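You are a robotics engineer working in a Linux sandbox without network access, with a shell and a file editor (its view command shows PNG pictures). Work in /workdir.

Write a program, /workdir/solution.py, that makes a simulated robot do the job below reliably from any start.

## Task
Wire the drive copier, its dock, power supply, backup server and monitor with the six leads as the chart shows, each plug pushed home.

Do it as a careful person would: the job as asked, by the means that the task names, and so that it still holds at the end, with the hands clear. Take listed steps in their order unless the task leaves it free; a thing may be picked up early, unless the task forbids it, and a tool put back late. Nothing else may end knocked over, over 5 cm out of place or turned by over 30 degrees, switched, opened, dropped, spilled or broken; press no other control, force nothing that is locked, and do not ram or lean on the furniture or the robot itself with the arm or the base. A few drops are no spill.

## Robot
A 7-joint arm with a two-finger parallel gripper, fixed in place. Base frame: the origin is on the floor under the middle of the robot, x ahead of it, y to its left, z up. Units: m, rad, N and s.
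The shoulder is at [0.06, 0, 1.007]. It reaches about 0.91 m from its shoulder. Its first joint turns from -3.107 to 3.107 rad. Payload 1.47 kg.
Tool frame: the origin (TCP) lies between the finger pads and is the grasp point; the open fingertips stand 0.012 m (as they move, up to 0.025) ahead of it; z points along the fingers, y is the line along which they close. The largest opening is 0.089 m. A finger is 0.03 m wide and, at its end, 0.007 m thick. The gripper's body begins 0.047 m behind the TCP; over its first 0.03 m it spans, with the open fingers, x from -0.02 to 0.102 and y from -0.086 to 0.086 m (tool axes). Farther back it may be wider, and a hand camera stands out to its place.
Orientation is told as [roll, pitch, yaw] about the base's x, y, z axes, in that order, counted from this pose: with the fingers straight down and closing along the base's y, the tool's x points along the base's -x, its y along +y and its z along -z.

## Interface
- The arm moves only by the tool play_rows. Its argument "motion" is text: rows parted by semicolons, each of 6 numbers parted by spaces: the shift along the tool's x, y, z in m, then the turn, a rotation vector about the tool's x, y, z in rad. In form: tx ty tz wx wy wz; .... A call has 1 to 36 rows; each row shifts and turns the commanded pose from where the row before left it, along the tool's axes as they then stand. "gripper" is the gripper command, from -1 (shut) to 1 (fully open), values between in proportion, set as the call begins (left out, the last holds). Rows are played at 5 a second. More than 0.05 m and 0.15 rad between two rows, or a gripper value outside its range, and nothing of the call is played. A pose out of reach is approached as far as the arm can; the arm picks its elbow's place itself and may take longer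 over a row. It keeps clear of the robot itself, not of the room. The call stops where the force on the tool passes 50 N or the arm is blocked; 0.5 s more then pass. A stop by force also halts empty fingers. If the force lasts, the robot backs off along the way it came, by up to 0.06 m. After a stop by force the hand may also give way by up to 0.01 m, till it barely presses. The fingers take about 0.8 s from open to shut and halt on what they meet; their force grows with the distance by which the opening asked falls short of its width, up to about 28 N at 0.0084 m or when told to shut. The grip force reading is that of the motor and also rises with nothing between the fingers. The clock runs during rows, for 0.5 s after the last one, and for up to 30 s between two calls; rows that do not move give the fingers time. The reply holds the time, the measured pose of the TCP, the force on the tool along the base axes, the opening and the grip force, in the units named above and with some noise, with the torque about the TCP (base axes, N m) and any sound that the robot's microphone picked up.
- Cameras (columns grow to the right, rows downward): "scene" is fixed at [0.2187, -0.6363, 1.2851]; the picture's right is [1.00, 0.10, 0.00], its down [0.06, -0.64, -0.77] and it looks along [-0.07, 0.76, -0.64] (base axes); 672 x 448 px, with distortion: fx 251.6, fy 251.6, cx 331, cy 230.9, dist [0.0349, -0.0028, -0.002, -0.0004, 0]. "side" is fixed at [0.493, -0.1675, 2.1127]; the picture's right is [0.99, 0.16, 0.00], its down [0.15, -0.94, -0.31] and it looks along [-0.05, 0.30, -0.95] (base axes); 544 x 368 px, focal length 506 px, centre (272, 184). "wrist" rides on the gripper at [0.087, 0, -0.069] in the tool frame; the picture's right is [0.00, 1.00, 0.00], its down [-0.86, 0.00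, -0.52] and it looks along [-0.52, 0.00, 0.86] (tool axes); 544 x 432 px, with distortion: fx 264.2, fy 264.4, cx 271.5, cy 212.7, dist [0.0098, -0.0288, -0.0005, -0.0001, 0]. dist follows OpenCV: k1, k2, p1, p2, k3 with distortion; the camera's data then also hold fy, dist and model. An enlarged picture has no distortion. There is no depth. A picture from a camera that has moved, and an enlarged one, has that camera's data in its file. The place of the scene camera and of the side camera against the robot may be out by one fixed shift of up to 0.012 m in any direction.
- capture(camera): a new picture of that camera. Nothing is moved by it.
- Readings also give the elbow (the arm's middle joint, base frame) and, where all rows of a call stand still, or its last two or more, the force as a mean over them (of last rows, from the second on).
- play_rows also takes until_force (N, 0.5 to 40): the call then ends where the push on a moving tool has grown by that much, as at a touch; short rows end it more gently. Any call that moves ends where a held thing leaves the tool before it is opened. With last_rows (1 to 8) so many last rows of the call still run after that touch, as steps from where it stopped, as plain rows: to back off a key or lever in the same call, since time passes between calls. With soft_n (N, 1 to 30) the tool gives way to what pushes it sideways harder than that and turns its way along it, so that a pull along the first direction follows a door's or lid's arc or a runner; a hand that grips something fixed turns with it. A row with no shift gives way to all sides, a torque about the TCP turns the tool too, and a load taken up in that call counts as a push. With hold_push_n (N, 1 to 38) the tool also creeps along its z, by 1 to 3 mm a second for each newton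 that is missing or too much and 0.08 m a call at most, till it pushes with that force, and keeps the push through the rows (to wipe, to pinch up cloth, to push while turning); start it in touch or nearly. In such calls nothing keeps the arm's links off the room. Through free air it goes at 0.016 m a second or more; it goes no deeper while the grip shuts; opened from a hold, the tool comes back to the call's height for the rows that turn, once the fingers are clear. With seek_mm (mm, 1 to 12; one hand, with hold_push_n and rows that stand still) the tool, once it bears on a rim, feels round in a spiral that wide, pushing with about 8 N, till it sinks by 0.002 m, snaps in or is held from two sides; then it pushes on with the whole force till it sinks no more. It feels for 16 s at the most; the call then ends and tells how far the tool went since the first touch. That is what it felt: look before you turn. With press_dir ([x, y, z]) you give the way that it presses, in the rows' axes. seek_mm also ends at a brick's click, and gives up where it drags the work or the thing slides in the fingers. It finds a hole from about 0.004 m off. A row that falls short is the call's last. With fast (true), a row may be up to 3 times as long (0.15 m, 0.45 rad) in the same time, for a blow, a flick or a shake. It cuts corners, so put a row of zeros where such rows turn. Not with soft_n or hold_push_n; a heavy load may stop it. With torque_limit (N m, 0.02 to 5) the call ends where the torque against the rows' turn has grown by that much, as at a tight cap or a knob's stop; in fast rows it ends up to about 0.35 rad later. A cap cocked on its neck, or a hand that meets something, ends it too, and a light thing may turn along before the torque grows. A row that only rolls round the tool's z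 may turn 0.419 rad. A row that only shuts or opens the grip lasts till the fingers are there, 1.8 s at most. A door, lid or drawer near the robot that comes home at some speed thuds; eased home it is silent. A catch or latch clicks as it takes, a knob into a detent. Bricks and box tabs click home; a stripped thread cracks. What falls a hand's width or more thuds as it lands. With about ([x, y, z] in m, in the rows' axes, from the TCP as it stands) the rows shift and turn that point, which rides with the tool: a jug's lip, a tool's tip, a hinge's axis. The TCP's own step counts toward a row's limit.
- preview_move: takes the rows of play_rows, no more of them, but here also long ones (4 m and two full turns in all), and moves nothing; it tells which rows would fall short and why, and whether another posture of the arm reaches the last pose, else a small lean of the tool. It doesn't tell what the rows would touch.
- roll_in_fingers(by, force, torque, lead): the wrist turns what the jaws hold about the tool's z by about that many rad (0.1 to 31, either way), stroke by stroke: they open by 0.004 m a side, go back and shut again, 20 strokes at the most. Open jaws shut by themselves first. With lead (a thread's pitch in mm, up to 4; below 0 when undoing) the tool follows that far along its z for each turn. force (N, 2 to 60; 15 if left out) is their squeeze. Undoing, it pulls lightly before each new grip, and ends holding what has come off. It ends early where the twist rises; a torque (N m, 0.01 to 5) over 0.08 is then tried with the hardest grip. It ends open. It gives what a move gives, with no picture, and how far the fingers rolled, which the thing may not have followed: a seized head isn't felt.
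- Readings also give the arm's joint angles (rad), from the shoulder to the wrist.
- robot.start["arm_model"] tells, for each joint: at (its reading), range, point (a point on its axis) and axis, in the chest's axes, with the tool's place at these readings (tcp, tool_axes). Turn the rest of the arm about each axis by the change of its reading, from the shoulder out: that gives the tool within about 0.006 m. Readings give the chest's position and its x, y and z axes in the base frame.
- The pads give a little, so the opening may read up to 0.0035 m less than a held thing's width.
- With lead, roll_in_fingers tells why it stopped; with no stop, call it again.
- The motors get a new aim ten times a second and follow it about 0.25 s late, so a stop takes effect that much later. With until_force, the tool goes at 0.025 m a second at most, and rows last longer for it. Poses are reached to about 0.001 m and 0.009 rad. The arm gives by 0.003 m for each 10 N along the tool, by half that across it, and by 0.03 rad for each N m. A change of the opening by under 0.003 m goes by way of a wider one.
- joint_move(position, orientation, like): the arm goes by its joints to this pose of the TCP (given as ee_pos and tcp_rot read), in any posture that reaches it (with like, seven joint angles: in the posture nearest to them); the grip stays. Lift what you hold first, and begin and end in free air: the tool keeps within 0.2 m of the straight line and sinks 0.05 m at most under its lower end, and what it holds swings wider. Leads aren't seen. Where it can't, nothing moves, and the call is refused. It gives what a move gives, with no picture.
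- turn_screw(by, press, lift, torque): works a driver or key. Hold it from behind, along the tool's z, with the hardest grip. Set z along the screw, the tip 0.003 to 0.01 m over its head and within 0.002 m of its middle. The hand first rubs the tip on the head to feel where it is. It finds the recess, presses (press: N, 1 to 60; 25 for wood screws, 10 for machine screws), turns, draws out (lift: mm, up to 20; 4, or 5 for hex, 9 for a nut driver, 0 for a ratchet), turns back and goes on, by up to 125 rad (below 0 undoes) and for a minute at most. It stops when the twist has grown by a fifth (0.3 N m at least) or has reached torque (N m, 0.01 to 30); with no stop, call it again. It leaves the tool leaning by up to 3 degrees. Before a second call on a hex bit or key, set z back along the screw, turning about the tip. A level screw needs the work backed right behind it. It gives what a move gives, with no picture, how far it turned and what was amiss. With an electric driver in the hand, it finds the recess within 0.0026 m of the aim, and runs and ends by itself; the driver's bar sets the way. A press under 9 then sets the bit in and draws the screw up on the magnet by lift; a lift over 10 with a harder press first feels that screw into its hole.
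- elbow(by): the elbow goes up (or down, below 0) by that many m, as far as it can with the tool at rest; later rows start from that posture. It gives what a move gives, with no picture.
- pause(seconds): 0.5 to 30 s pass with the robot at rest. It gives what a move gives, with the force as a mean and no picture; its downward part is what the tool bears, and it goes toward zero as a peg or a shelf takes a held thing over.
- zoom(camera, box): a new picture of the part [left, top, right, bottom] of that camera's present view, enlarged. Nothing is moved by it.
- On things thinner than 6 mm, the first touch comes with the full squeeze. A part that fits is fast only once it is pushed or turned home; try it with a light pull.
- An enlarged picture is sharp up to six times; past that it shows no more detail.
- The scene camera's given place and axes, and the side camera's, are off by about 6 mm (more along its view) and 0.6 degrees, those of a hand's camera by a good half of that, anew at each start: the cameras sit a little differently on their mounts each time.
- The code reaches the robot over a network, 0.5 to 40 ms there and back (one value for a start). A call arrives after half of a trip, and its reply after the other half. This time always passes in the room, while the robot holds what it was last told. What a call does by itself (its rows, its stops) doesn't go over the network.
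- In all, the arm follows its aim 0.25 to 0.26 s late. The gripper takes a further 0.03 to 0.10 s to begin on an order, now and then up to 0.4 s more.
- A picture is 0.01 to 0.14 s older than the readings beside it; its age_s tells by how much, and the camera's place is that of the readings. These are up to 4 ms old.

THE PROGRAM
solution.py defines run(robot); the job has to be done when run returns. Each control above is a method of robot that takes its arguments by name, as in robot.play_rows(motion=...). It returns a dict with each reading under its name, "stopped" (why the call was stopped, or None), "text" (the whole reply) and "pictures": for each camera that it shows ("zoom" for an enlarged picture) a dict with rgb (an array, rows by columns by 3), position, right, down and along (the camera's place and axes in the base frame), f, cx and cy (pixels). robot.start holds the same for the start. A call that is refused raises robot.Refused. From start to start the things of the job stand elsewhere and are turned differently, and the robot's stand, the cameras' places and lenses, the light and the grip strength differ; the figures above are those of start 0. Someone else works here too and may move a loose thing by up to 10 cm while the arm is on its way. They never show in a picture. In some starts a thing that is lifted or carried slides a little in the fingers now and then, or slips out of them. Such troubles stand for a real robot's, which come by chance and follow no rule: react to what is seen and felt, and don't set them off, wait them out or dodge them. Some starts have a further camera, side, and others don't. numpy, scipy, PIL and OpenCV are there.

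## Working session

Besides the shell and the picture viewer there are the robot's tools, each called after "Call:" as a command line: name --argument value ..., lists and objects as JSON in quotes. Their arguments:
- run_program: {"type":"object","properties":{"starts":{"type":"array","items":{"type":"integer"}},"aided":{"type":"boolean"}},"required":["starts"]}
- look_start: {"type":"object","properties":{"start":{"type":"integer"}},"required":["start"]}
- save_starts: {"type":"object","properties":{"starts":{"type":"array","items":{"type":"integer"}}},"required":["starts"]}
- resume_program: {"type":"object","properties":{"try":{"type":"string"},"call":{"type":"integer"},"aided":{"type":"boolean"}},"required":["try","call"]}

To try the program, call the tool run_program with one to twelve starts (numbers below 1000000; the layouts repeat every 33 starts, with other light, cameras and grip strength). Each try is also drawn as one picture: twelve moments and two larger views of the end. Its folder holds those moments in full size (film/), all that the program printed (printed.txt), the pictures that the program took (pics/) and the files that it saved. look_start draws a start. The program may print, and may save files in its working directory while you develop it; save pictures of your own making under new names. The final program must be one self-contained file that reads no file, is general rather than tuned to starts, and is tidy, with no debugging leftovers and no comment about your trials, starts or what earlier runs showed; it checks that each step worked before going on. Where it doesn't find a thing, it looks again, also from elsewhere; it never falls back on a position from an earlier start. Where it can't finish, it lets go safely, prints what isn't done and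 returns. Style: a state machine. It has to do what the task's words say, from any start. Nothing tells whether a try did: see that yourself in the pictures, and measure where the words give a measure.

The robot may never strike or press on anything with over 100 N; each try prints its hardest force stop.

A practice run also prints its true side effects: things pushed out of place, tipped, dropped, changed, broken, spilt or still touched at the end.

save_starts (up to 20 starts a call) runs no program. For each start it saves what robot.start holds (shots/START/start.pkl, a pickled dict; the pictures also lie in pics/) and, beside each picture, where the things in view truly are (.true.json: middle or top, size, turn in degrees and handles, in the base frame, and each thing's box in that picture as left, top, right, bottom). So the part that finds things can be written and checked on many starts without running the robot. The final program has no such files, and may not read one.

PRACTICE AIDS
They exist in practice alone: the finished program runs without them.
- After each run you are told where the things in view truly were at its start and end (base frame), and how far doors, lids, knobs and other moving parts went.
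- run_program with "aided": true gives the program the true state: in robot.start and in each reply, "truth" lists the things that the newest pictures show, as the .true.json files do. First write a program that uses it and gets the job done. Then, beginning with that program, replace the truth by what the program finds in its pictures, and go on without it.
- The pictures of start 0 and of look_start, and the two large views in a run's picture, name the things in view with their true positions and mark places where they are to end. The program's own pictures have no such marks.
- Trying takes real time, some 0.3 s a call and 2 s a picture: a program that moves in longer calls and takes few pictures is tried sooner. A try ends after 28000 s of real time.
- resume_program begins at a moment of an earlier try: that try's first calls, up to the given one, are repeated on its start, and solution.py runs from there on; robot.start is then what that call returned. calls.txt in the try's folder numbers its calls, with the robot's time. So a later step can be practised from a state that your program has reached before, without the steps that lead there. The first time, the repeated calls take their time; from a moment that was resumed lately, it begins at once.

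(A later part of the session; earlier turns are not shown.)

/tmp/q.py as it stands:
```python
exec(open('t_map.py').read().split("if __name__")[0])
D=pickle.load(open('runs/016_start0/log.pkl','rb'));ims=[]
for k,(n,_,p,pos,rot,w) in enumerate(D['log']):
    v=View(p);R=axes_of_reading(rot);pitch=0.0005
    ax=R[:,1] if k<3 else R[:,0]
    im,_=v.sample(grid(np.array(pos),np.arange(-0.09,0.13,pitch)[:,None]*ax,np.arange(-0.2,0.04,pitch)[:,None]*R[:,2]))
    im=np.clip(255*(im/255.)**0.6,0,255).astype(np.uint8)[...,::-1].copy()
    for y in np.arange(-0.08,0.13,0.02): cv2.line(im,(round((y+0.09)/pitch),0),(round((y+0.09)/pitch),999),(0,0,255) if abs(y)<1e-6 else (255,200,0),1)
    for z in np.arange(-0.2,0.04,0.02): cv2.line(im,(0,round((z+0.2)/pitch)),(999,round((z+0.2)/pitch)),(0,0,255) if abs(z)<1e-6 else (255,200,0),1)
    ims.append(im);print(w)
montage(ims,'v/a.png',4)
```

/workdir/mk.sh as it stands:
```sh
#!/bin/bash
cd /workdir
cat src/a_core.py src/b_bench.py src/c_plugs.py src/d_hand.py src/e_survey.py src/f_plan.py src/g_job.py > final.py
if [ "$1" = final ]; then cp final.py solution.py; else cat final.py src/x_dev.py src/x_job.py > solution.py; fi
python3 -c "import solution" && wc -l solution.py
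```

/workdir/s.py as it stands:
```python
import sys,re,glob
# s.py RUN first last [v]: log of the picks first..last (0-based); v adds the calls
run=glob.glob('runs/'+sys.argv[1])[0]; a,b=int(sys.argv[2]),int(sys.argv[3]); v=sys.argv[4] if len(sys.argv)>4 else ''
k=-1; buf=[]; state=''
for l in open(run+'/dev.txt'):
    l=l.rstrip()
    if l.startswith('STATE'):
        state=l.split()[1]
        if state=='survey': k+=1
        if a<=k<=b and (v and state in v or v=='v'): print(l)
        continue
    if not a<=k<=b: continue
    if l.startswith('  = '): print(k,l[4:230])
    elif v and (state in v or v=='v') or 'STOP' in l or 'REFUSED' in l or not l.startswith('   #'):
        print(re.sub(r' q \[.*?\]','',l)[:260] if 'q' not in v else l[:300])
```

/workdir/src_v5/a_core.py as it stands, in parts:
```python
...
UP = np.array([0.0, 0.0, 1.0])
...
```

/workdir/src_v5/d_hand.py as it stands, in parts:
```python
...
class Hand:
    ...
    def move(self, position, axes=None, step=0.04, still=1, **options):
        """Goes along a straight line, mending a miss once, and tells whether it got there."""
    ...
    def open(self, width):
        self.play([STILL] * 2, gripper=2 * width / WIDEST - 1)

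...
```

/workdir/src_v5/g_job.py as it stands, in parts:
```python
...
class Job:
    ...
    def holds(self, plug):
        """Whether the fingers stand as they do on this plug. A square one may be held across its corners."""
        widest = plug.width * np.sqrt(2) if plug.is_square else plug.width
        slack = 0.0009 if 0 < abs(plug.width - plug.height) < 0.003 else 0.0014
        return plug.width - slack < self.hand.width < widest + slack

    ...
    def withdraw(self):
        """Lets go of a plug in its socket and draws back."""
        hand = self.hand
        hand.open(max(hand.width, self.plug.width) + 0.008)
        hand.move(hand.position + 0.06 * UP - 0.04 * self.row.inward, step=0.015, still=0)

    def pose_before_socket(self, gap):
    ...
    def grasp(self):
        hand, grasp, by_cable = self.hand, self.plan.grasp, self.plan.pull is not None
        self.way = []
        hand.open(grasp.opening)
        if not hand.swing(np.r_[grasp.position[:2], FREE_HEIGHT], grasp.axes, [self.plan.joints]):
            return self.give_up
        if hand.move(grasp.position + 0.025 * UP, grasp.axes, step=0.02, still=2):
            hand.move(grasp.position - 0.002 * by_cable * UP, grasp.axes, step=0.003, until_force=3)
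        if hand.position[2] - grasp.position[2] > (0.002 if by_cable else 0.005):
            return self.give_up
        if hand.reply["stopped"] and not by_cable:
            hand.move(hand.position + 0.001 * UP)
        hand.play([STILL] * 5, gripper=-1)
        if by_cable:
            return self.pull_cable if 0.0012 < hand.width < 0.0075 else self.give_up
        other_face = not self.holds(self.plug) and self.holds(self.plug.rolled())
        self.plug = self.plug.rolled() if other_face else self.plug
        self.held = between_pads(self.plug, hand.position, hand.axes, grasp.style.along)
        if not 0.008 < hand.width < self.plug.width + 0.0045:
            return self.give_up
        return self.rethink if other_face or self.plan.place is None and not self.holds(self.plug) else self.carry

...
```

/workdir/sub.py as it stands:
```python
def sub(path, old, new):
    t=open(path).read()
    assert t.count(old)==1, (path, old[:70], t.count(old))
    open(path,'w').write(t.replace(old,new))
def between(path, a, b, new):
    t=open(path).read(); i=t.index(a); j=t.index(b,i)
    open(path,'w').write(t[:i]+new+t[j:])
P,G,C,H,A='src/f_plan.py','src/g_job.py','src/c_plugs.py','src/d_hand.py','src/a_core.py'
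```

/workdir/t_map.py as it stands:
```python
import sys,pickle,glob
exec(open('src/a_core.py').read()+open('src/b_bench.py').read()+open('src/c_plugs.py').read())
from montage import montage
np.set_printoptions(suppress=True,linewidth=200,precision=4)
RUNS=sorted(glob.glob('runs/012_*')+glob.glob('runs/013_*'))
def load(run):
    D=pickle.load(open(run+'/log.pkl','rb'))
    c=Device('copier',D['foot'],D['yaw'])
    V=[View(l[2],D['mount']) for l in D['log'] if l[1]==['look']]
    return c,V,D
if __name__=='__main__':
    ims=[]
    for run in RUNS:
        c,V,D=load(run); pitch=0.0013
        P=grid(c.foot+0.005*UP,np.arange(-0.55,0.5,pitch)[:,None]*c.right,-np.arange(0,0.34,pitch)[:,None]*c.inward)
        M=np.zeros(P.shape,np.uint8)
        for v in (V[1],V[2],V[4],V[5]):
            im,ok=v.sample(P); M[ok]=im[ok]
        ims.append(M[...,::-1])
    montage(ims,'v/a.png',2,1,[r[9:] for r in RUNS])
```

```bash
cd /workdir && python3 s.py 028_start138 5 34 | grep -v "inhand\|nose" | cut -c1-190
```

```text
5 loose r(-298 -85)85/0.98 | r(-294 -33)85/0.97 | g(-329 -220)93/0.97 | g(-332 -168)94/0.95 | w(-31 -130)72/0.85 | w(-13 -81)71/0.84 | b(-100 -176)161/0.89 | y(234 -112)85/0.97 | y(239 -60)8
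5 chose black (-100.1 -175.7 6.5) yaw 161 pitch 0 roll -0 fit 0.89 ('supply', 'COPIER')
5 by_body limit 4.3 tangle 0.30 True 0s
5 plug black (-102.0 -175.3 6.8) yaw 162 pitch -1 roll 0 fit 0.91
5 plan tilt 53 skew 0 roll 0 flip 0 along -9 open 22 cost 0.5 direct
   #251 play_rows press<push t 407.4 p [0.3421, 0.4316, 0.7963] F [-0.5, -1.6, 0.2] w 0.012 STOP ['the tool went since the first touch: [0.0066, 0.0067, 0.0008]', 'heard: snap', 'stopped in 
6 loose r(-298 -85)85/0.98 | r(-293 -33)85/0.96 | g(-329 -219)93/0.97 | g(-332 -167)94/0.95 | w(-30 -130)72/0.84 | w(-14 -79)72/0.80 | y(235 -112)85/0.95 | y(239 -60)85/0.92
6 chose red (-293.3 -32.8 6.0) yaw 85 pitch -0 roll -0 fit 0.96 ('copier', 'SOURCE')
6 by_body limit 4.3 tangle 0.00 False 0s
6 plug red (-294.0 -33.3 6.5) yaw 85 pitch -3 roll -0 fit 0.93
6 plan tilt 30 skew 0 roll 0 flip 0 along 0 open 15 cost 0.8 pull at (-216 -94) by (-57 -139)
   #276 play_rows move<grasp t 446.4 p [0.2773, 0.405, 0.7693] F [0.0, -0.4, 1.4] w 0.0147 STOP
7 loose r(-333 -165)96/0.79 | r(-315 -146)63/0.77 | g(-329 -220)90/1.00 | g(-338 -187)70/0.99 | w(-14 -80)72/0.82 | w(-31 -130)71/0.81 | y(239 -60)85/0.94 | y(234 -112)85/0.93
7 chose red (-314.7 -146.1 6.0) yaw 63 pitch 0 roll -0 fit 0.77 ('copier', 'SOURCE')
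7 by_body limit 6.8 tangle 0.00 False 0s
7 plug red (-315.3 -146.3 7.1) yaw 63 pitch -6 roll -0 fit 0.92
7 plan tilt 30 skew 0 roll 0 flip 1 along 0 open 15 cost 4.4 pull at (-282 -165) by (57 57)
   #306 play_rows move<grasp t 501.7 p [0.1804, 0.4074, 0.7693] F [0.0, 0.5, 1.0] w 0.0148 STOP
8 loose r(-274 -98)85/0.75 | r(-253 -83)52/0.72 | g(-329 -220)91/1.00 | g(-338 -187)69/0.98 | w(-31 -130)71/0.85 | w(-14 -80)72/0.82 | y(234 -112)85/0.96 | y(239 -61)85/0.93
8 chose red (-253.4 -82.6 6.0) yaw 52 pitch -0 roll -0 fit 0.72 ('copier', 'SOURCE')
8 by_body limit 9.3 tangle 0.00 False 0s
8 plug red (-254.0 -82.7 7.5) yaw 51 pitch -5 roll -1 fit 0.92
8 plan tilt 30 skew 0 roll 0 flip 1 along 0 open 15 cost 1.3 pull at (-225 -107) by (-0 -110)
   #336 play_rows move<grasp t 556.9 p [0.2613, 0.4064, 0.7694] F [-0.6, -0.2, 1.7] w 0.0154 STOP
9 loose r(-271 -199)75/0.73 | r(-249 -188)45/0.71 | g(-326 -222)79/1.00 | g(-341 -187)70/0.99 | w(-30 -130)71/0.84 | w(-13 -81)71/0.83 | y(234 -112)85/0.96 | y(239 -61)85/0.94
9 chose red (-249.1 -187.8 6.0) yaw 45 pitch -0 roll 0 fit 0.71 ('copier', 'SOURCE')
   REFUSED joint_move joint_move<swing_to<swing<perch it found no way there; nothing moved
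   REFUSED joint_move joint_move<swing_to<swing<perch it found no way there; nothing moved
9 by_body limit 11.8 tangle 0.00 False 1s
9 plug red (-250.4 -187.6 5.8) yaw 45 pitch -0 roll -0 fit 0.97
9 plan tilt 45 skew 0 roll 0 flip 1 along 0 open 15 cost 4.0 pull at (-216 -233) by (74 31)
   #362 play_rows move<grasp t 607.4 p [0.1828, 0.3146, 0.7689] F [-0.3, -0.7, 1.5] w 0.0153 STOP
10 loose r(-201 -188)98/0.68 | R(-145 -199)29/0.59 | g(-341 -187)71/1.00 | g(-326 -222)79/0.99 | w(-31 -130)71/0.84 | w(-13 -81)71/0.83 | y(235 -112)85/0.93 | y(239 -60)85/0.91
10 plan tilt 15 skew 0 roll 0 flip 1 along 0 open 15 cost 0.0 pull at (31 -268) by (-84 203)
   #381 play_rows move<grasp t 643.6 p [0.3275, 0.108, 0.7681] F [0.6, 0.2, 0.0] w 0.0153 STOP
11 loose r(-250 -198)113/0.75 | r(-259 -180)115/0.75 | g(-341 -187)71/0.99 | g(-326 -222)80/0.97 | w(-31 -129)71/0.83 | w(-14 -81)71/0.82 | y(234 -112)85/0.95 | y(239 -60)85/0.92
11 chose red (-258.6 -179.9 6.0) yaw 115 pitch 0 roll 0 fit 0.75 ('copier', 'SOURCE')
11 by_body limit 16.8 tangle 0.00 False 0s
11 plug red (-259.7 -180.1 6.6) yaw 115 pitch -3 roll -0 fit 0.93
11 plan tilt 45 skew 0 roll 0 flip 1 along 0 open 15 cost 0.8 pull at (-225 -166) by (0 80)
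   #413 play_rows move<grasp t 708.3 p [0.2143, 0.3664, 0.7686] F [0.0, -0.3, 0.2] w 0.0147 STOP
12 loose r(-263 -82)76/0.95 | r(-250 -198)113/0.95 | g(-326 -222)79/1.00 | g(-341 -187)71/1.00 | w(-14 -80)71/0.83 | w(-31 -129)71/0.82 | y(239 -60)85/0.95 | y(234 -112)84/0.93
12 chose red (-250.2 -197.7 6.0) yaw 113 pitch 0 roll 0 fit 0.95 ('dock', 'OLD')
12 plug red (-251.2 -197.9 6.5) yaw 113 pitch -3 roll -0 fit 0.93
12 plan tilt 45 skew 0 roll 0 flip 0 along -10 open 27 cost 0.9 direct
   #452 play_rows press<push t 791.9 p [0.1721, 0.6043, 0.7981] F [-0.4, -0.6, 0.7] w 0.017 STOP ['the tool went since the first touch: [0.0068, 0.0062, 0.0032]', 'heard: snap', 'stopped in 
13 loose r(-332 -19)47/0.93 | g(-341 -188)69/1.00 | g(-326 -222)80/0.99 | w(-31 -130)70/0.83 | w(-14 -81)71/0.83 | y(234 -112)85/0.95 | y(239 -60)85/0.92
13 chose red (-332.5 -19.4 6.0) yaw 47 pitch -0 roll 0 fit 0.93 ('copier', 'SOURCE')
13 by_body limit 4.3 tangle 0.00 False 0s
13 plug red (-333.1 -19.9 7.6) yaw 46 pitch -3 roll 0 fit 0.94
13 plan tilt 0 skew 0 roll 0 flip 1 along 0 open 15 cost 0.3 pull at (-304 -57) by (78 -78)
   #478 play_rows move<grasp t 838.1 p [0.2398, 0.4959, 0.7653] F [0.8, 0.3, 1.6] w 0.0149 STOP
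14 loose r(-268 -44)45/0.99 | g(-342 -188)68/0.99 | g(-326 -222)79/0.98 | w(-30 -130)71/0.85 | w(-14 -80)72/0.80 | y(234 -112)84/0.94 | y(239 -60)85/0.91
14 chose red (-267.5 -44.2 6.0) yaw 45 pitch 0 roll 0 fit 0.99 ('copier', 'SOURCE')
14 plug red (-268.2 -45.0 7.3) yaw 45 pitch -3 roll -0 fit 0.95
14 plan tilt 30 skew 0 roll 0 flip 0 along -12 open 27 cost 0.4 direct
   #516 play_rows press<push t 909.0 p [0.4419, 0.3358, 0.7992] F [-0.4, -1.0, 0.6] w 0.0167 STOP ['the tool went since the first touch: [0.0051, 0.0054, 0.0021]', 'heard: snap', 'stopped in
15 loose g(-342 -188)69/1.00 | g(-326 -222)79/0.97 | w(-30 -130)71/0.84 | w(-14 -80)72/0.82 | y(234 -112)85/0.97 | y(239 -60)85/0.93
15 chose white (-14.3 -79.5 6.5) yaw 72 pitch 0 roll -0 fit 0.82 ('supply', 'DOCK')
15 plug white (-15.3 -80.2 6.6) yaw 71 pitch -3 roll -0 fit 0.88
15 plan tilt 45 skew 0 roll 0 flip 0 along -10 open 22 cost 0.1 direct
   #550 play_rows press<push t 969.4 p [0.3045, 0.4706, 0.7959] F [0.5, -1.3, 0.1] w 0.0119 STOP ['the tool went since the first touch: [0.0046, 0.0053, 0.0019]', 'heard: snap', 'stopped in 
16 loose g(-342 -189)68/1.00 | g(-326 -222)80/0.99 | w(-108 -120)53/0.81 | y(234 -112)85/0.95 | y(239 -60)85/0.91
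16 chose white (-107.7 -120.2 6.5) yaw 53 pitch 0 roll 0 fit 0.81 ('dock', 'POWER')
16 by_body limit 4.3 tangle 0.30 True 0s
16 plug white (-108.5 -120.4 6.5) yaw 52 pitch -5 roll 0 fit 0.92
16 plan tilt 60 skew 0 roll 0 flip 0 along -7 open 22 cost 0.7 direct
   #585 play_rows press<push t 1030.8 p [0.2401, 0.5305, 0.791] F [-0.9, -0.3, -0.5] w 0.0123 STOP ['the tool went since the first touch: [0.0046, 0.0049, 0.0019]', 'heard: snap', 'stopped i
17 loose g(-342 -189)68/1.00 | g(-327 -222)79/0.97 | y(234 -112)84/0.98 | y(239 -60)85/0.95
17 chose yellow (239.3 -60.1 7.0) yaw 85 pitch 0 roll -0 fit 0.95 ('server', 'NETWORK')
17 plug yellow (238.2 -60.7 7.0) yaw 85 pitch 0 roll -1 fit 0.93
17 plan tilt 45 skew -24 roll 0 flip 0 along -13 open 35 cost 1.8 direct
   #619 play_rows press<push t 1081.5 p [0.6211, 0.1466, 0.7972] F [-1.2, 0.2, 1.4] w 0.015 STOP ['the tool went since the first touch: [0.0081, 0.0069, 0.0015]', 'heard: snap', 'stopped in 
18 gaps dock OLD -0.1 y1 f0.82
18 gaps supply COPIER -0.0 y0 f0.95
18 gaps copier POWER 0.9 y-4 f0.93 | SOURCE 0.1 y-1 f0.95 | SCREEN -0.2 y0 f0.91
18 gaps server NETWORK -0.0 y-0 f0.97
18 gaps monitor SCREEN 0.8 y-1 f0.93
19 loose g(-342 -189)69/1.00 | g(-326 -222)80/1.00 | w(-282 -191)-155/0.80 | w(-293 -9)-73/0.71 | y(176 -124)63/0.97
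19 chose yellow (175.9 -124.1 7.0) yaw 63 pitch 1 roll -0 fit 0.97 ('copier', 'NETWORK')
19 plug yellow (175.1 -124.4 7.7) yaw 63 pitch -2 roll 0 fit 0.93
19 plan tilt 45 skew 0 roll 0 flip 0 along -10 open 25 cost 0.3 direct
   #683 play_rows press<push t 1163.4 p [0.5111, 0.2634, 0.7964] F [-0.6, -0.7, 0.5] w 0.0152 STOP ['the tool went since the first touch: [0.0073, 0.0069, 0.0028]', 'heard: snap', 'stopped i
20 loose g(-342 -188)68/0.99 | g(-326 -222)79/0.97 | w(-282 -191)-156/0.79 | w(-293 -9)-73/0.69
20 chose white (-292.9 -8.8 6.5) yaw -73 pitch 0 roll 0 fit 0.69 ('dock', 'POWER')
20 by_body limit 4.3 tangle 0.00 False 0s
20 plug white (-294.1 -9.8 8.6) yaw -70 pitch -10 roll 3 fit 0.89
20 plan tilt 30 skew 0 roll 0 flip 0 along 0 open 15 cost 0.1 pull at (-369 -53) by (106 -106)
   #714 play_rows move<grasp t 1210.5 p [0.1947, 0.5445, 0.7694] F [-0.3, -0.4, 0.4] w 0.015 STOP
21 loose g(-326 -222)80/0.99 | g(-342 -189)69/0.72 | w(-268 -215)-92/0.83 | w(-229 -94)-26/0.78
21 chose white (-229.3 -93.7 6.5) yaw -26 pitch 0 roll 0 fit 0.78 ('dock', 'POWER')
21 plug white (-230.1 -93.7 7.1) yaw -25 pitch -2 roll 5 fit 0.91
21 plan tilt 45 skew 0 roll 0 flip 0 along 7 open 18 cost 3.6 via white (-275.0 -115.0 6.0) yaw 0 pitch 0 roll 0 fit 0.91
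   #749 play_rows move<lay_down t 1269.1 p [0.2204, 0.4331, 0.7687] F [0.2, -0.1, 0.2] w 0.0118 STOP
22 loose g(-341 -189)69/0.76 | g(-326 -222)79/0.73 | w(-270 -211)-64/0.85 | w(-273 -115)-4/0.81
22 chose white (-272.8 -115.2 6.5) yaw -4 pitch 0 roll 0 fit 0.81 ('dock', 'POWER')
22 plug white (-273.7 -114.6 9.3) yaw -4 pitch -0 roll -42 fit 0.94
22 plan tilt 38 skew 0 roll 0 flip 0 along -11 open 25 cost 0.2 direct
22 grasp failed w 16.7 dz 0.6
23 loose g(-342 -189)69/0.75 | g(-327 -222)79/0.73 | w(-271 -211)-65/0.85 | w(-274 -114)-4/0.80
23 chose white (-273.6 -114.5 6.5) yaw -4 pitch 0 roll 0 fit 0.80 ('dock', 'POWER')
23 plug white (-274.1 -114.5 9.4) yaw -4 pitch -1 roll -43 fit 0.94
23 plan tilt 60 skew 0 roll 0 flip 0 along -7 open 25 cost 1.6 direct
23 grasp failed w 17.0 dz -0.2
24 loose g(-341 -189)69/0.75 | g(-326 -222)79/0.75 | w(-271 -211)-64/0.85 | w(-274 -114)-4/0.82
24 chose white (-270.6 -211.3 6.5) yaw -64 pitch 0 roll -0 fit 0.85 ('supply', 'DOCK')
   REFUSED joint_move joint_move<swing_to<swing<perch it found no way there; nothing moved
   REFUSED joint_move joint_move<swing_to<swing<perch it found no way there; nothing moved
   REFUSED joint_move joint_move<swing_to<swing<perch it found no way there; nothing moved
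24 plug white (-271.5 -211.1 10.9) yaw -66 pitch -21 roll -4 fit 0.88
24 plan tilt 45 skew 0 roll 0 flip 0 along -10 open 22 cost 1.4 direct
   #851 play_rows press<push t 1417.2 p [0.3026, 0.4688, 0.7972] F [-0.3, -0.8, 1.8] w 0.0117 STOP ['the tool went since the first touch: [0.0057, 0.0055, 0.0018]', 'heard: snap', 'stopped i
25 loose g(-327 -222)80/0.99 | g(-341 -189)69/0.99
25 loose g(-326 -222)79/0.95 | g(-341 -189)69/0.94 | w(-233 -20)25/0.67
   REFUSED joint_move joint_move<swing_to<swing<perch it found no way there; nothing moved
   REFUSED joint_move joint_move<swing_to<swing<perch it found no way there; nothing moved
25 by_body limit 4.3 tangle 0.00 False 0s
25 plug white (-232.4 -21.1 8.6) yaw 26 pitch -1 roll 33 fit 0.71
25 plan tilt 45 skew 0 roll 0 flip 0 along 0 open 15 cost 1.0 pull at (-254 -78) by (-42 -102)
   #893 play_rows move<grasp t 1477.2 p [0.2543, 0.4477, 0.7688] F [-1.1, 0.2, 1.3] w 0.0152 STOP
   #896 play_rows move<pull_cable t 1482.0 p [0.2504, 0.4465, 0.7839] F [1.5, 1.1, 0.6] w 0.004 STOP
26 loose g(-341 -189)69/1.00 | g(-327 -222)80/0.97
26 loose g(-326 -222)80/0.95 | g(-342 -188)70/0.95 | w(-233 -21)23/0.78
   REFUSED joint_move joint_move<swing_to<swing<perch it found no way there; nothing moved
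26 by_body limit 6.8 tangle 0.00 False 1s
26 plug white (-233.7 -21.6 7.2) yaw 22 pitch -5 roll -1 fit 0.65
26 plan tilt 30 skew 0 roll 0 flip 1 along 0 open 15 cost 0.3 pull at (-270 -95) by (-0 -110)
   #940 play_rows move<grasp t 1549.1 p [0.2405, 0.4442, 0.7696] F [-0.5, -0.1, 1.0] w 0.0148 STOP
   #943 play_rows move<pull_cable t 1554.3 p [0.2378, 0.4403, 0.7845] F [3.3, 2.3, 0.7] w 0.0032 STOP
27 loose g(-326 -222)80/1.00 | g(-341 -189)69/1.00
27 loose g(-327 -222)80/0.99 | g(-342 -189)70/0.96 | w(-234 -23)18/0.84
27 by_body limit 9.3 tangle 0.00 False 1s
27 plug white (-234.8 -22.6 7.2) yaw 17 pitch -4 roll 5 fit 0.70
27 plan tilt 30 skew 0 roll 0 flip 1 along 0 open 15 cost 0.4 pull at (-279 -104) by (-0 -110)
   #987 play_rows move<grasp t 1620.5 p [0.2292, 0.4439, 0.7695] F [0.0, 0.8, -0.5] w 0.0154 STOP
   #990 play_rows move<pull_cable t 1625.1 p [0.2268, 0.4402, 0.7853] F [1.4, 1.3, -0.3] w 0.0033 STOP
28 loose g(-342 -189)69/1.00 | g(-327 -222)79/0.99
28 loose g(-341 -189)69/0.94 | g(-326 -222)79/0.91 | w(-232 -23)16/0.78
28 by_body limit 11.8 tangle 0.00 False 1s
28 plug white (-232.6 -22.5 6.5) yaw 16 pitch -1 roll 4 fit 0.69
28 plan tilt 15 skew 0 roll 0 flip 0 along 0 open 15 cost 0.0 pull at (-307 -108) by (-139 -57)
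   #1033 play_rows move<grasp t 1684.2 p [0.2012, 0.4627, 0.772] F [0.2, -0.4, 0.2] w 0.0152 STOP
28 grasp failed w 15.2 dz 3.1
29 loose g(-327 -222)80/0.99 | g(-341 -188)69/0.98
   REFUSED joint_move joint_move<swing_to<swing<perch it found no way there; nothing moved
   REFUSED joint_move joint_move<swing_to<swing<perch it found no way there; nothing moved
   REFUSED joint_move joint_move<swing_to<swing<perch it found no way there; nothing moved
   REFUSED joint_move joint_move<swing_to<swing<perch it found no way there; nothing moved
   REFUSED joint_move joint_move<swing_to<swing<perch it found no way there; nothing moved
   REFUSED joint_move joint_move<swing_to<swing<perch it found no way there; nothing moved
   REFUSED joint_move joint_move<swing_to<swing<perch it found no way there; nothing moved
   REFUSED joint_move joint_move<swing_to<swing<perch it found no way there; nothing moved
   REFUSED joint_move joint_move<swing_to<swing<perch it found no way there; nothing moved
   REFUSED joint_move joint_move<swing_to<swing<perch it found no way there; nothing moved
   REFUSED joint_move joint_move<swing_to<swing<perch it found no way there; nothing moved
   REFUSED joint_move joint_move<swing_to<swing<perch it found no way there; nothing moved
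   REFUSED joint_move joint_move<swing_to<swing<perch it found no way there; nothing moved
   REFUSED joint_move joint_move<swing_to<swing<perch it found no way there; nothing moved
29 loose g(-341 -189)69/0.95 | g(-325 -222)80/0.94 | w(-232 -23)20/0.78
29 by_body limit 11.1 tangle 0.00 False 1s
29 plug white (-233.5 -22.2 6.4) yaw 19 pitch -1 roll -2 fit 0.71
29 plan tilt 45 skew 0 roll 0 flip 0 along 0 open 15 cost 1.0 pull at (-266 -98) by (-0 -110)
   #1079 play_rows move<grasp t 1746.4 p [0.2328, 0.4419, 0.7683] F [0.1, 0.9, 1.1] w 0.0154 STOP
   #1082 play_rows move<pull_cable t 1751.0 p [0.2309, 0.4387, 0.7844] F [2.1, 1.2, -0.5] w 0.0033 STOP
30 loose g(-326 -222)80/0.99 | g(-341 -189)69/0.99
   REFUSED joint_move joint_move<swing_to<swing<perch it found no way there; nothing moved
   REFUSED joint_move joint_move<swing_to<swing<perch it found no way there; nothing moved
   REFUSED joint_move joint_move<swing_to<swing<perch it found no way there; nothing moved
   REFUSED joint_move joint_move<swing_to<swing<perch it found no way there; nothing moved
   REFUSED joint_move joint_move<swing_to<swing<perch it found no way there; nothing moved
   REFUSED joint_move joint_move<swing_to<swing<perch it found no way there; nothing moved
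   REFUSED joint_move joint_move<swing_to<swing<perch it found no way there; nothing moved
   REFUSED joint_move joint_move<swing_to<swing<perch it found no way there; nothing moved
   REFUSED joint_move joint_move<swing_to<swing<perch it found no way there; nothing moved
   REFUSED joint_move joint_move<swing_to<swing<perch it found no way there; nothing moved
   REFUSED joint_move joint_move<swing_to<swing<perch it found no way there; nothing moved
   REFUSED joint_move joint_move<swing_to<swing<perch it found no way there; nothing moved
30 loose g(-342 -189)69/0.99 | g(-327 -222)80/0.97 | w(-233 -22)22/0.77
   REFUSED joint_move joint_move<swing_to<swing<perch it found no way there; nothing moved
30 by_body limit 13.6 tangle 0.00 False 1s
30 plug white (-233.3 -22.0 7.2) yaw 22 pitch 1 roll 15 fit 0.72
30 plan tilt 30 skew 0 roll 0 flip 0 along 0 open 15 cost 2.0 pull at (-226 -68) by (-42 -102)
   #1130 play_rows move<grasp t 1821.5 p [0.2872, 0.4309, 0.7695] F [-0.4, -1.1, -0.4] w 0.0153 STOP
31 loose g(-326 -222)80/1.00 | g(-341 -189)69/1.00 | w(-259 -121)-7/0.86
31 chose white (-259.3 -120.6 6.5) yaw -7 pitch 0 roll 0 fit 0.86 ('dock', 'POWER')
31 plug white (-260.1 -121.0 5.5) yaw -8 pitch 2 roll 0 fit 0.90
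31 plan tilt 45 skew 0 roll 0 flip 0 along -10 open 22 cost 0.0 direct
   #1168 play_rows press<push t 1886.1 p [0.2424, 0.5321, 0.7981] F [-0.1, -0.8, 0.3] w 0.0121 STOP ['the tool went since the first touch: [0.0059, 0.0047, 0.0012]', 'heard: snap', 'stopped 
32 loose g(-341 -189)70/0.99 | g(-326 -222)80/0.97
32 chose green (-341.4 -188.6 6.0) yaw 70 pitch 0 roll -0 fit 0.99 ('copier', 'TARGET')
32 plug green (-342.3 -189.0 6.6) yaw 69 pitch -3 roll -0 fit 0.93
32 plan tilt 45 skew 0 roll 0 flip 0 along 7 open 27 cost 3.0 via green (-275.0 -130.0 5.5) yaw 0 pitch 0 roll 0 fit 0.93
   #1201 play_rows move<put_back t 1937.0 p [0.121, 0.4283, 0.7702] F [1.1, 0.4, 0.6] w 0.0171 STOP
33 loose g(-340 -189)72/0.99 | g(-326 -222)80/0.99
33 chose green (-340.5 -189.2 6.0) yaw 72 pitch 0 roll -0 fit 0.99 ('copier', 'TARGET')
33 by_body limit 3.6 tangle 0.00 False 0s
33 plug green (-341.5 -189.5 6.8) yaw 72 pitch -3 roll -0 fit 0.93
33 plan tilt 30 skew 0 roll 0 flip 1 along 0 open 15 cost 0.2 pull at (-268 -215) by (150 -0)
   #1227 play_rows move<grasp t 1975.6 p [0.1525, 0.361, 0.7693] F [0.3, -0.1, 0.8] w 0.0147 STOP
34 loose g(-326 -222)80/0.98 | g(-193 -200)90/0.90
34 chose green (-193.1 -200.5 6.0) yaw 90 pitch -0 roll -0 fit 0.90 ('copier', 'TARGET')
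34 plug green (-194.4 -201.2 6.8) yaw 89 pitch -3 roll -0 fit 0.92
34 plan tilt 45 skew 0 roll 0 flip 0 along -10 open 27 cost 0.0 direct
   #1265 play_rows press<push t 2042.0 p [0.4755, 0.2989, 0.7971] F [-1.1, 0.0, 0.1] w 0.017 STOP ['the tool went since the first touch: [0.0078, 0.0061, 0.0034]', 'heard: snap', 'stopped in
```

```bash
cd /workdir && cat q.py | head -30; python3 s.py 028_start136 6 6 | cut -c1-200; cat > t_show.py <<'E'
import pickle,sys,cv2,numpy as np
ims=[]
for a in sys.argv[1:]:
    run,ks=a.split(':'); L=pickle.load(open('runs/%s/log.pkl'%run,'rb'))['log']
    for k in ks.split(','):
        im=cv2.imdecode(L[int(k)][2]['rgb'],1)[...,::-1]; s=min(420/im.shape[1],380/im.shape[0]); im=cv2.resize(im,None,fx=s,fy=s)
        c=np.zeros((380,420,3),np.uint8); c[:im.shape[0],:im.shape[1]]=im; cv2.putText(c,run[-3:]+':'+k,(5,20),0,0.6,(0,255,255),2); ims.append(c)
while len(ims)%3: ims.append(0*ims[0])
cv2.imwrite('v/a.png',np.vstack([np.hstack(ims[i:i+3]) for i in range(0,len(ims),3)]))
E
python3 t_show.py 028_start136:60,61,62 028_start138:115,116,117
```

```text
# q.py RUN k1,k2 ... : the pictures taken in inspect/grasp/align of those picks
from p import *
ims=[];names=[]
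for run,idx in zip(*[iter(sys.argv[1:])]*2):
    D=loadlog(run); k=-1
    for m,n in zip(D['marks'],D['marks'][1:]):
        k+=m[0]=='survey'
        if k in eval('['+idx+']') and m[0] in ('inspect','grasp','align'):
            for i in range(m[1],n[1]):
                im=D['views'][i].rgb[...,::-1]; s=330/max(im.shape[:2]); ims.append(cv2.resize(im,None,fx=s,fy=s,interpolation=cv2.INTER_AREA)); names.append('%s/%d %s'%(run[-3:],k,m[0][0]))
montage(ims,'v/a.png',6,1,names)
6 loose r(-388 -46)92/0.96 | r(-387 -98)92/0.95 | g(-343 -227)122/0.95 | g(-349 -178)98/0.94 | w(-66 -112)81/0.67 | y(5 -110)7/0.94 | y(-155 -147)65/0.69
6 chose white (-65.7 -111.7 6.4) yaw 81 pitch -0 roll -0 fit 0.67 ('dock', 'POWER')
6 plug white (-63.8 -111.9 6.3) yaw 83 pitch 1 roll 8 fit 0.62
6 plan tilt 45 skew 0 roll 0 flip 0 along -10 open 23 cost 0.5 direct
6 inhand vs held: d (1.0 0.0 -1.8) pitch 2.7 fit 0.85 w 12.0
   #311 play_rows press<push t 493.9 p [0.3827, 0.5316, 0.7966] F [-0.8, -1.0, 0.0] w 0.012 STOP ['the tool went since the first touch: [0.0053, 0.0066, 0.0012]', 'heard: snap', 'stopped in row 3: it 
6 nose (1.0 0.1 -0.6) -> release
```

View /workdir/v/a.png

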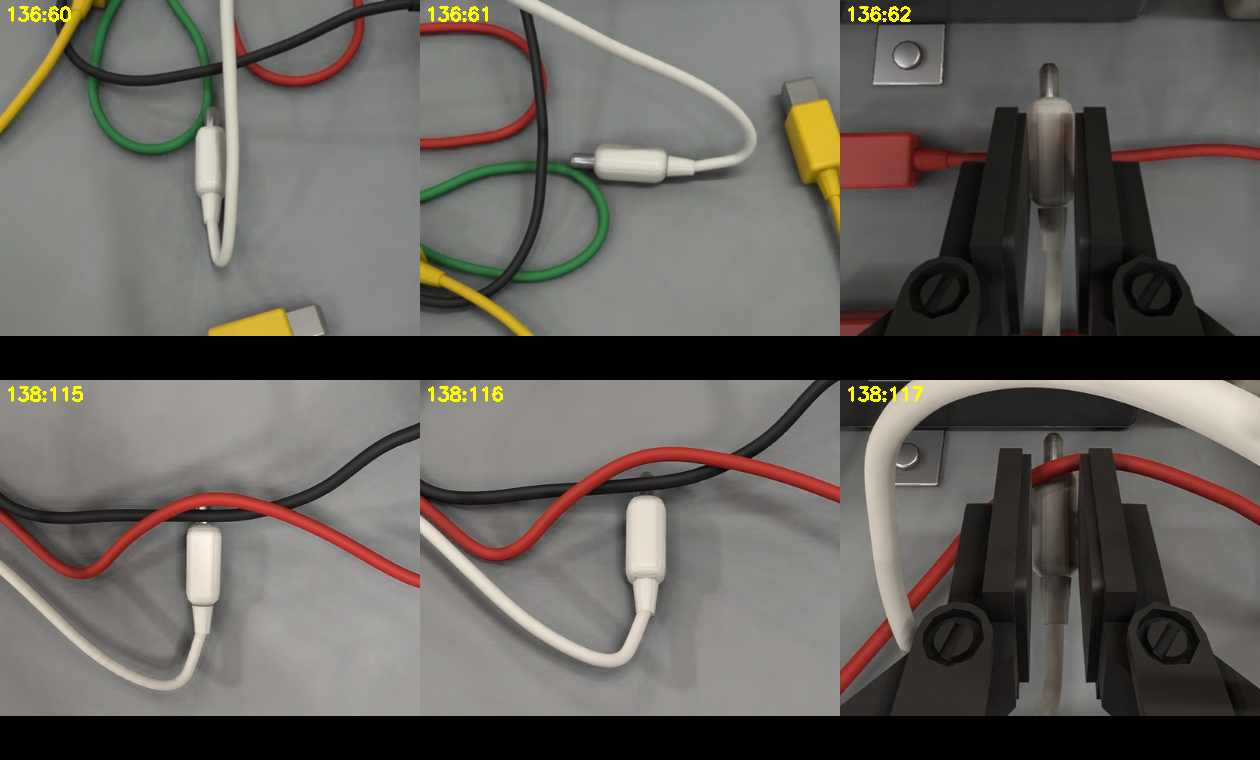

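```bash
cd /workdir && python3 - <<'E'
from sub import *
sub(G,'''        """Lets go of a plug in its socket and draws back."""
        hand = self.hand
        hand.open(max(hand.width, self.plug.width) + 0.008)
        hand.move(hand.position + 0.06 * UP - 0.04 * self.row.inward, step=0.015, still=0)
''','''        """Lets go of a plug in its socket and draws back along the fingers, so that a loop of cable slides off them."""
        hand = self.hand
        hand.open(max(hand.width, self.plug.width) + 0.008)
        hand.move(hand.position - 0.10 * hand.axes[:, 2], step=0.012, still=0)
''')
sub(G,"        if not 0.008 < hand.width < self.plug.width + 0.0045:\n","        if not (self.holds(self.plug) or 0.008 < hand.width < self.plug.width + 0.0045):\n")
E
./mk.sh; grep -c REFUSED runs/028_*/dev.txt | tr '\n' ' '; grep -h -A3 -B3 REFUSED runs/028_start138/dev.txt | sed -n 60,80p | cut -c1-190
```

```text
1789 solution.py
runs/028_start131/dev.txt:0 runs/028_start132/dev.txt:0 runs/028_start133/dev.txt:1 runs/028_start134/dev.txt:2 runs/028_start135/dev.txt:0 runs/028_start136/dev.txt:1 runs/028_start137/dev.txt:1 runs/028_start138/dev.txt:36 runs/028_start139/dev.txt:0 runs/028_start140/dev.txt:8 runs/028_start141/dev.txt:0 runs/028_start142/dev.txt:4    REFUSED joint_move joint_move<swing_to<swing<perch it found no way there; nothing moved
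   REFUSED joint_move joint_move<swing_to<swing<perch it found no way there; nothing moved
   REFUSED joint_move joint_move<swing_to<swing<perch it found no way there; nothing moved
   #1054 joint_move joint_move<swing_to<swing<perch t 1706.5 p [0.2, 0.4057, 1.0238] F [-0.5, -0.1, -1.0] w 0.0233 q [ 1.2 -0.2  0.   2.1  0.   1.2 -0. ]  
   REFUSED joint_move joint_move<swing_to<swing<perch it found no way there; nothing moved
   REFUSED joint_move joint_move<swing_to<swing<perch it found no way there; nothing moved
   #1055 joint_move joint_move<swing_to<swing<perch t 1707.5 p [0.1225, 0.4238, 1.0241] F [0.2, 0.8, 0.1] w 0.0233 q [ 1.4 -0.2  0.   2.1  0.   1.2 -0. ]  
   REFUSED joint_move joint_move<swing_to<swing<perch it found no way there; nothing moved
   REFUSED joint_move joint_move<swing_to<swing<perch it found no way there; nothing moved
   REFUSED joint_move joint_move<swing_to<swing<perch it found no way there; nothing moved
   REFUSED joint_move joint_move<swing_to<swing<perch it found no way there; nothing moved
   REFUSED joint_move joint_move<swing_to<swing<perch it found no way there; nothing moved
   #1056 joint_move joint_move<swing_to<swing<perch t 1708.7 p [0.0321, 0.4278, 1.0244] F [-0.4, 0.1, 0.4] w 0.0233 q [ 1.6 -0.2  0.1  2.1  0.   1.2 -0. ]  
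   REFUSED joint_move joint_move<swing_to<swing<perch it found no way there; nothing moved
   #1057 joint_move joint_move<swing_to<swing<perch t 1710.6 p [0.0821, 0.4315, 1.0469] F [0.4, 0.3, 0.2] w 0.0233 q [ 1.5 -0.3  0.1  2.2 -0.2  1.1  0.9]  
   #1059 zoom look<scan<search pic 238
   #1060 zoom look<scan<search pic 239
--
   #1101 play_rows move<swing_to<swing<perch t 1775.3 p [0.2929, 0.0264, 0.9706] F [-0.5, -0.7, -0.6] w 0.0153 q [-1.3 -0.3  0.4  2.7 -2.2 -1.3  0.7]  
   #1103 zoom look<scan<search pic 249
   #1104 zoom look<scan<search pic 250
```

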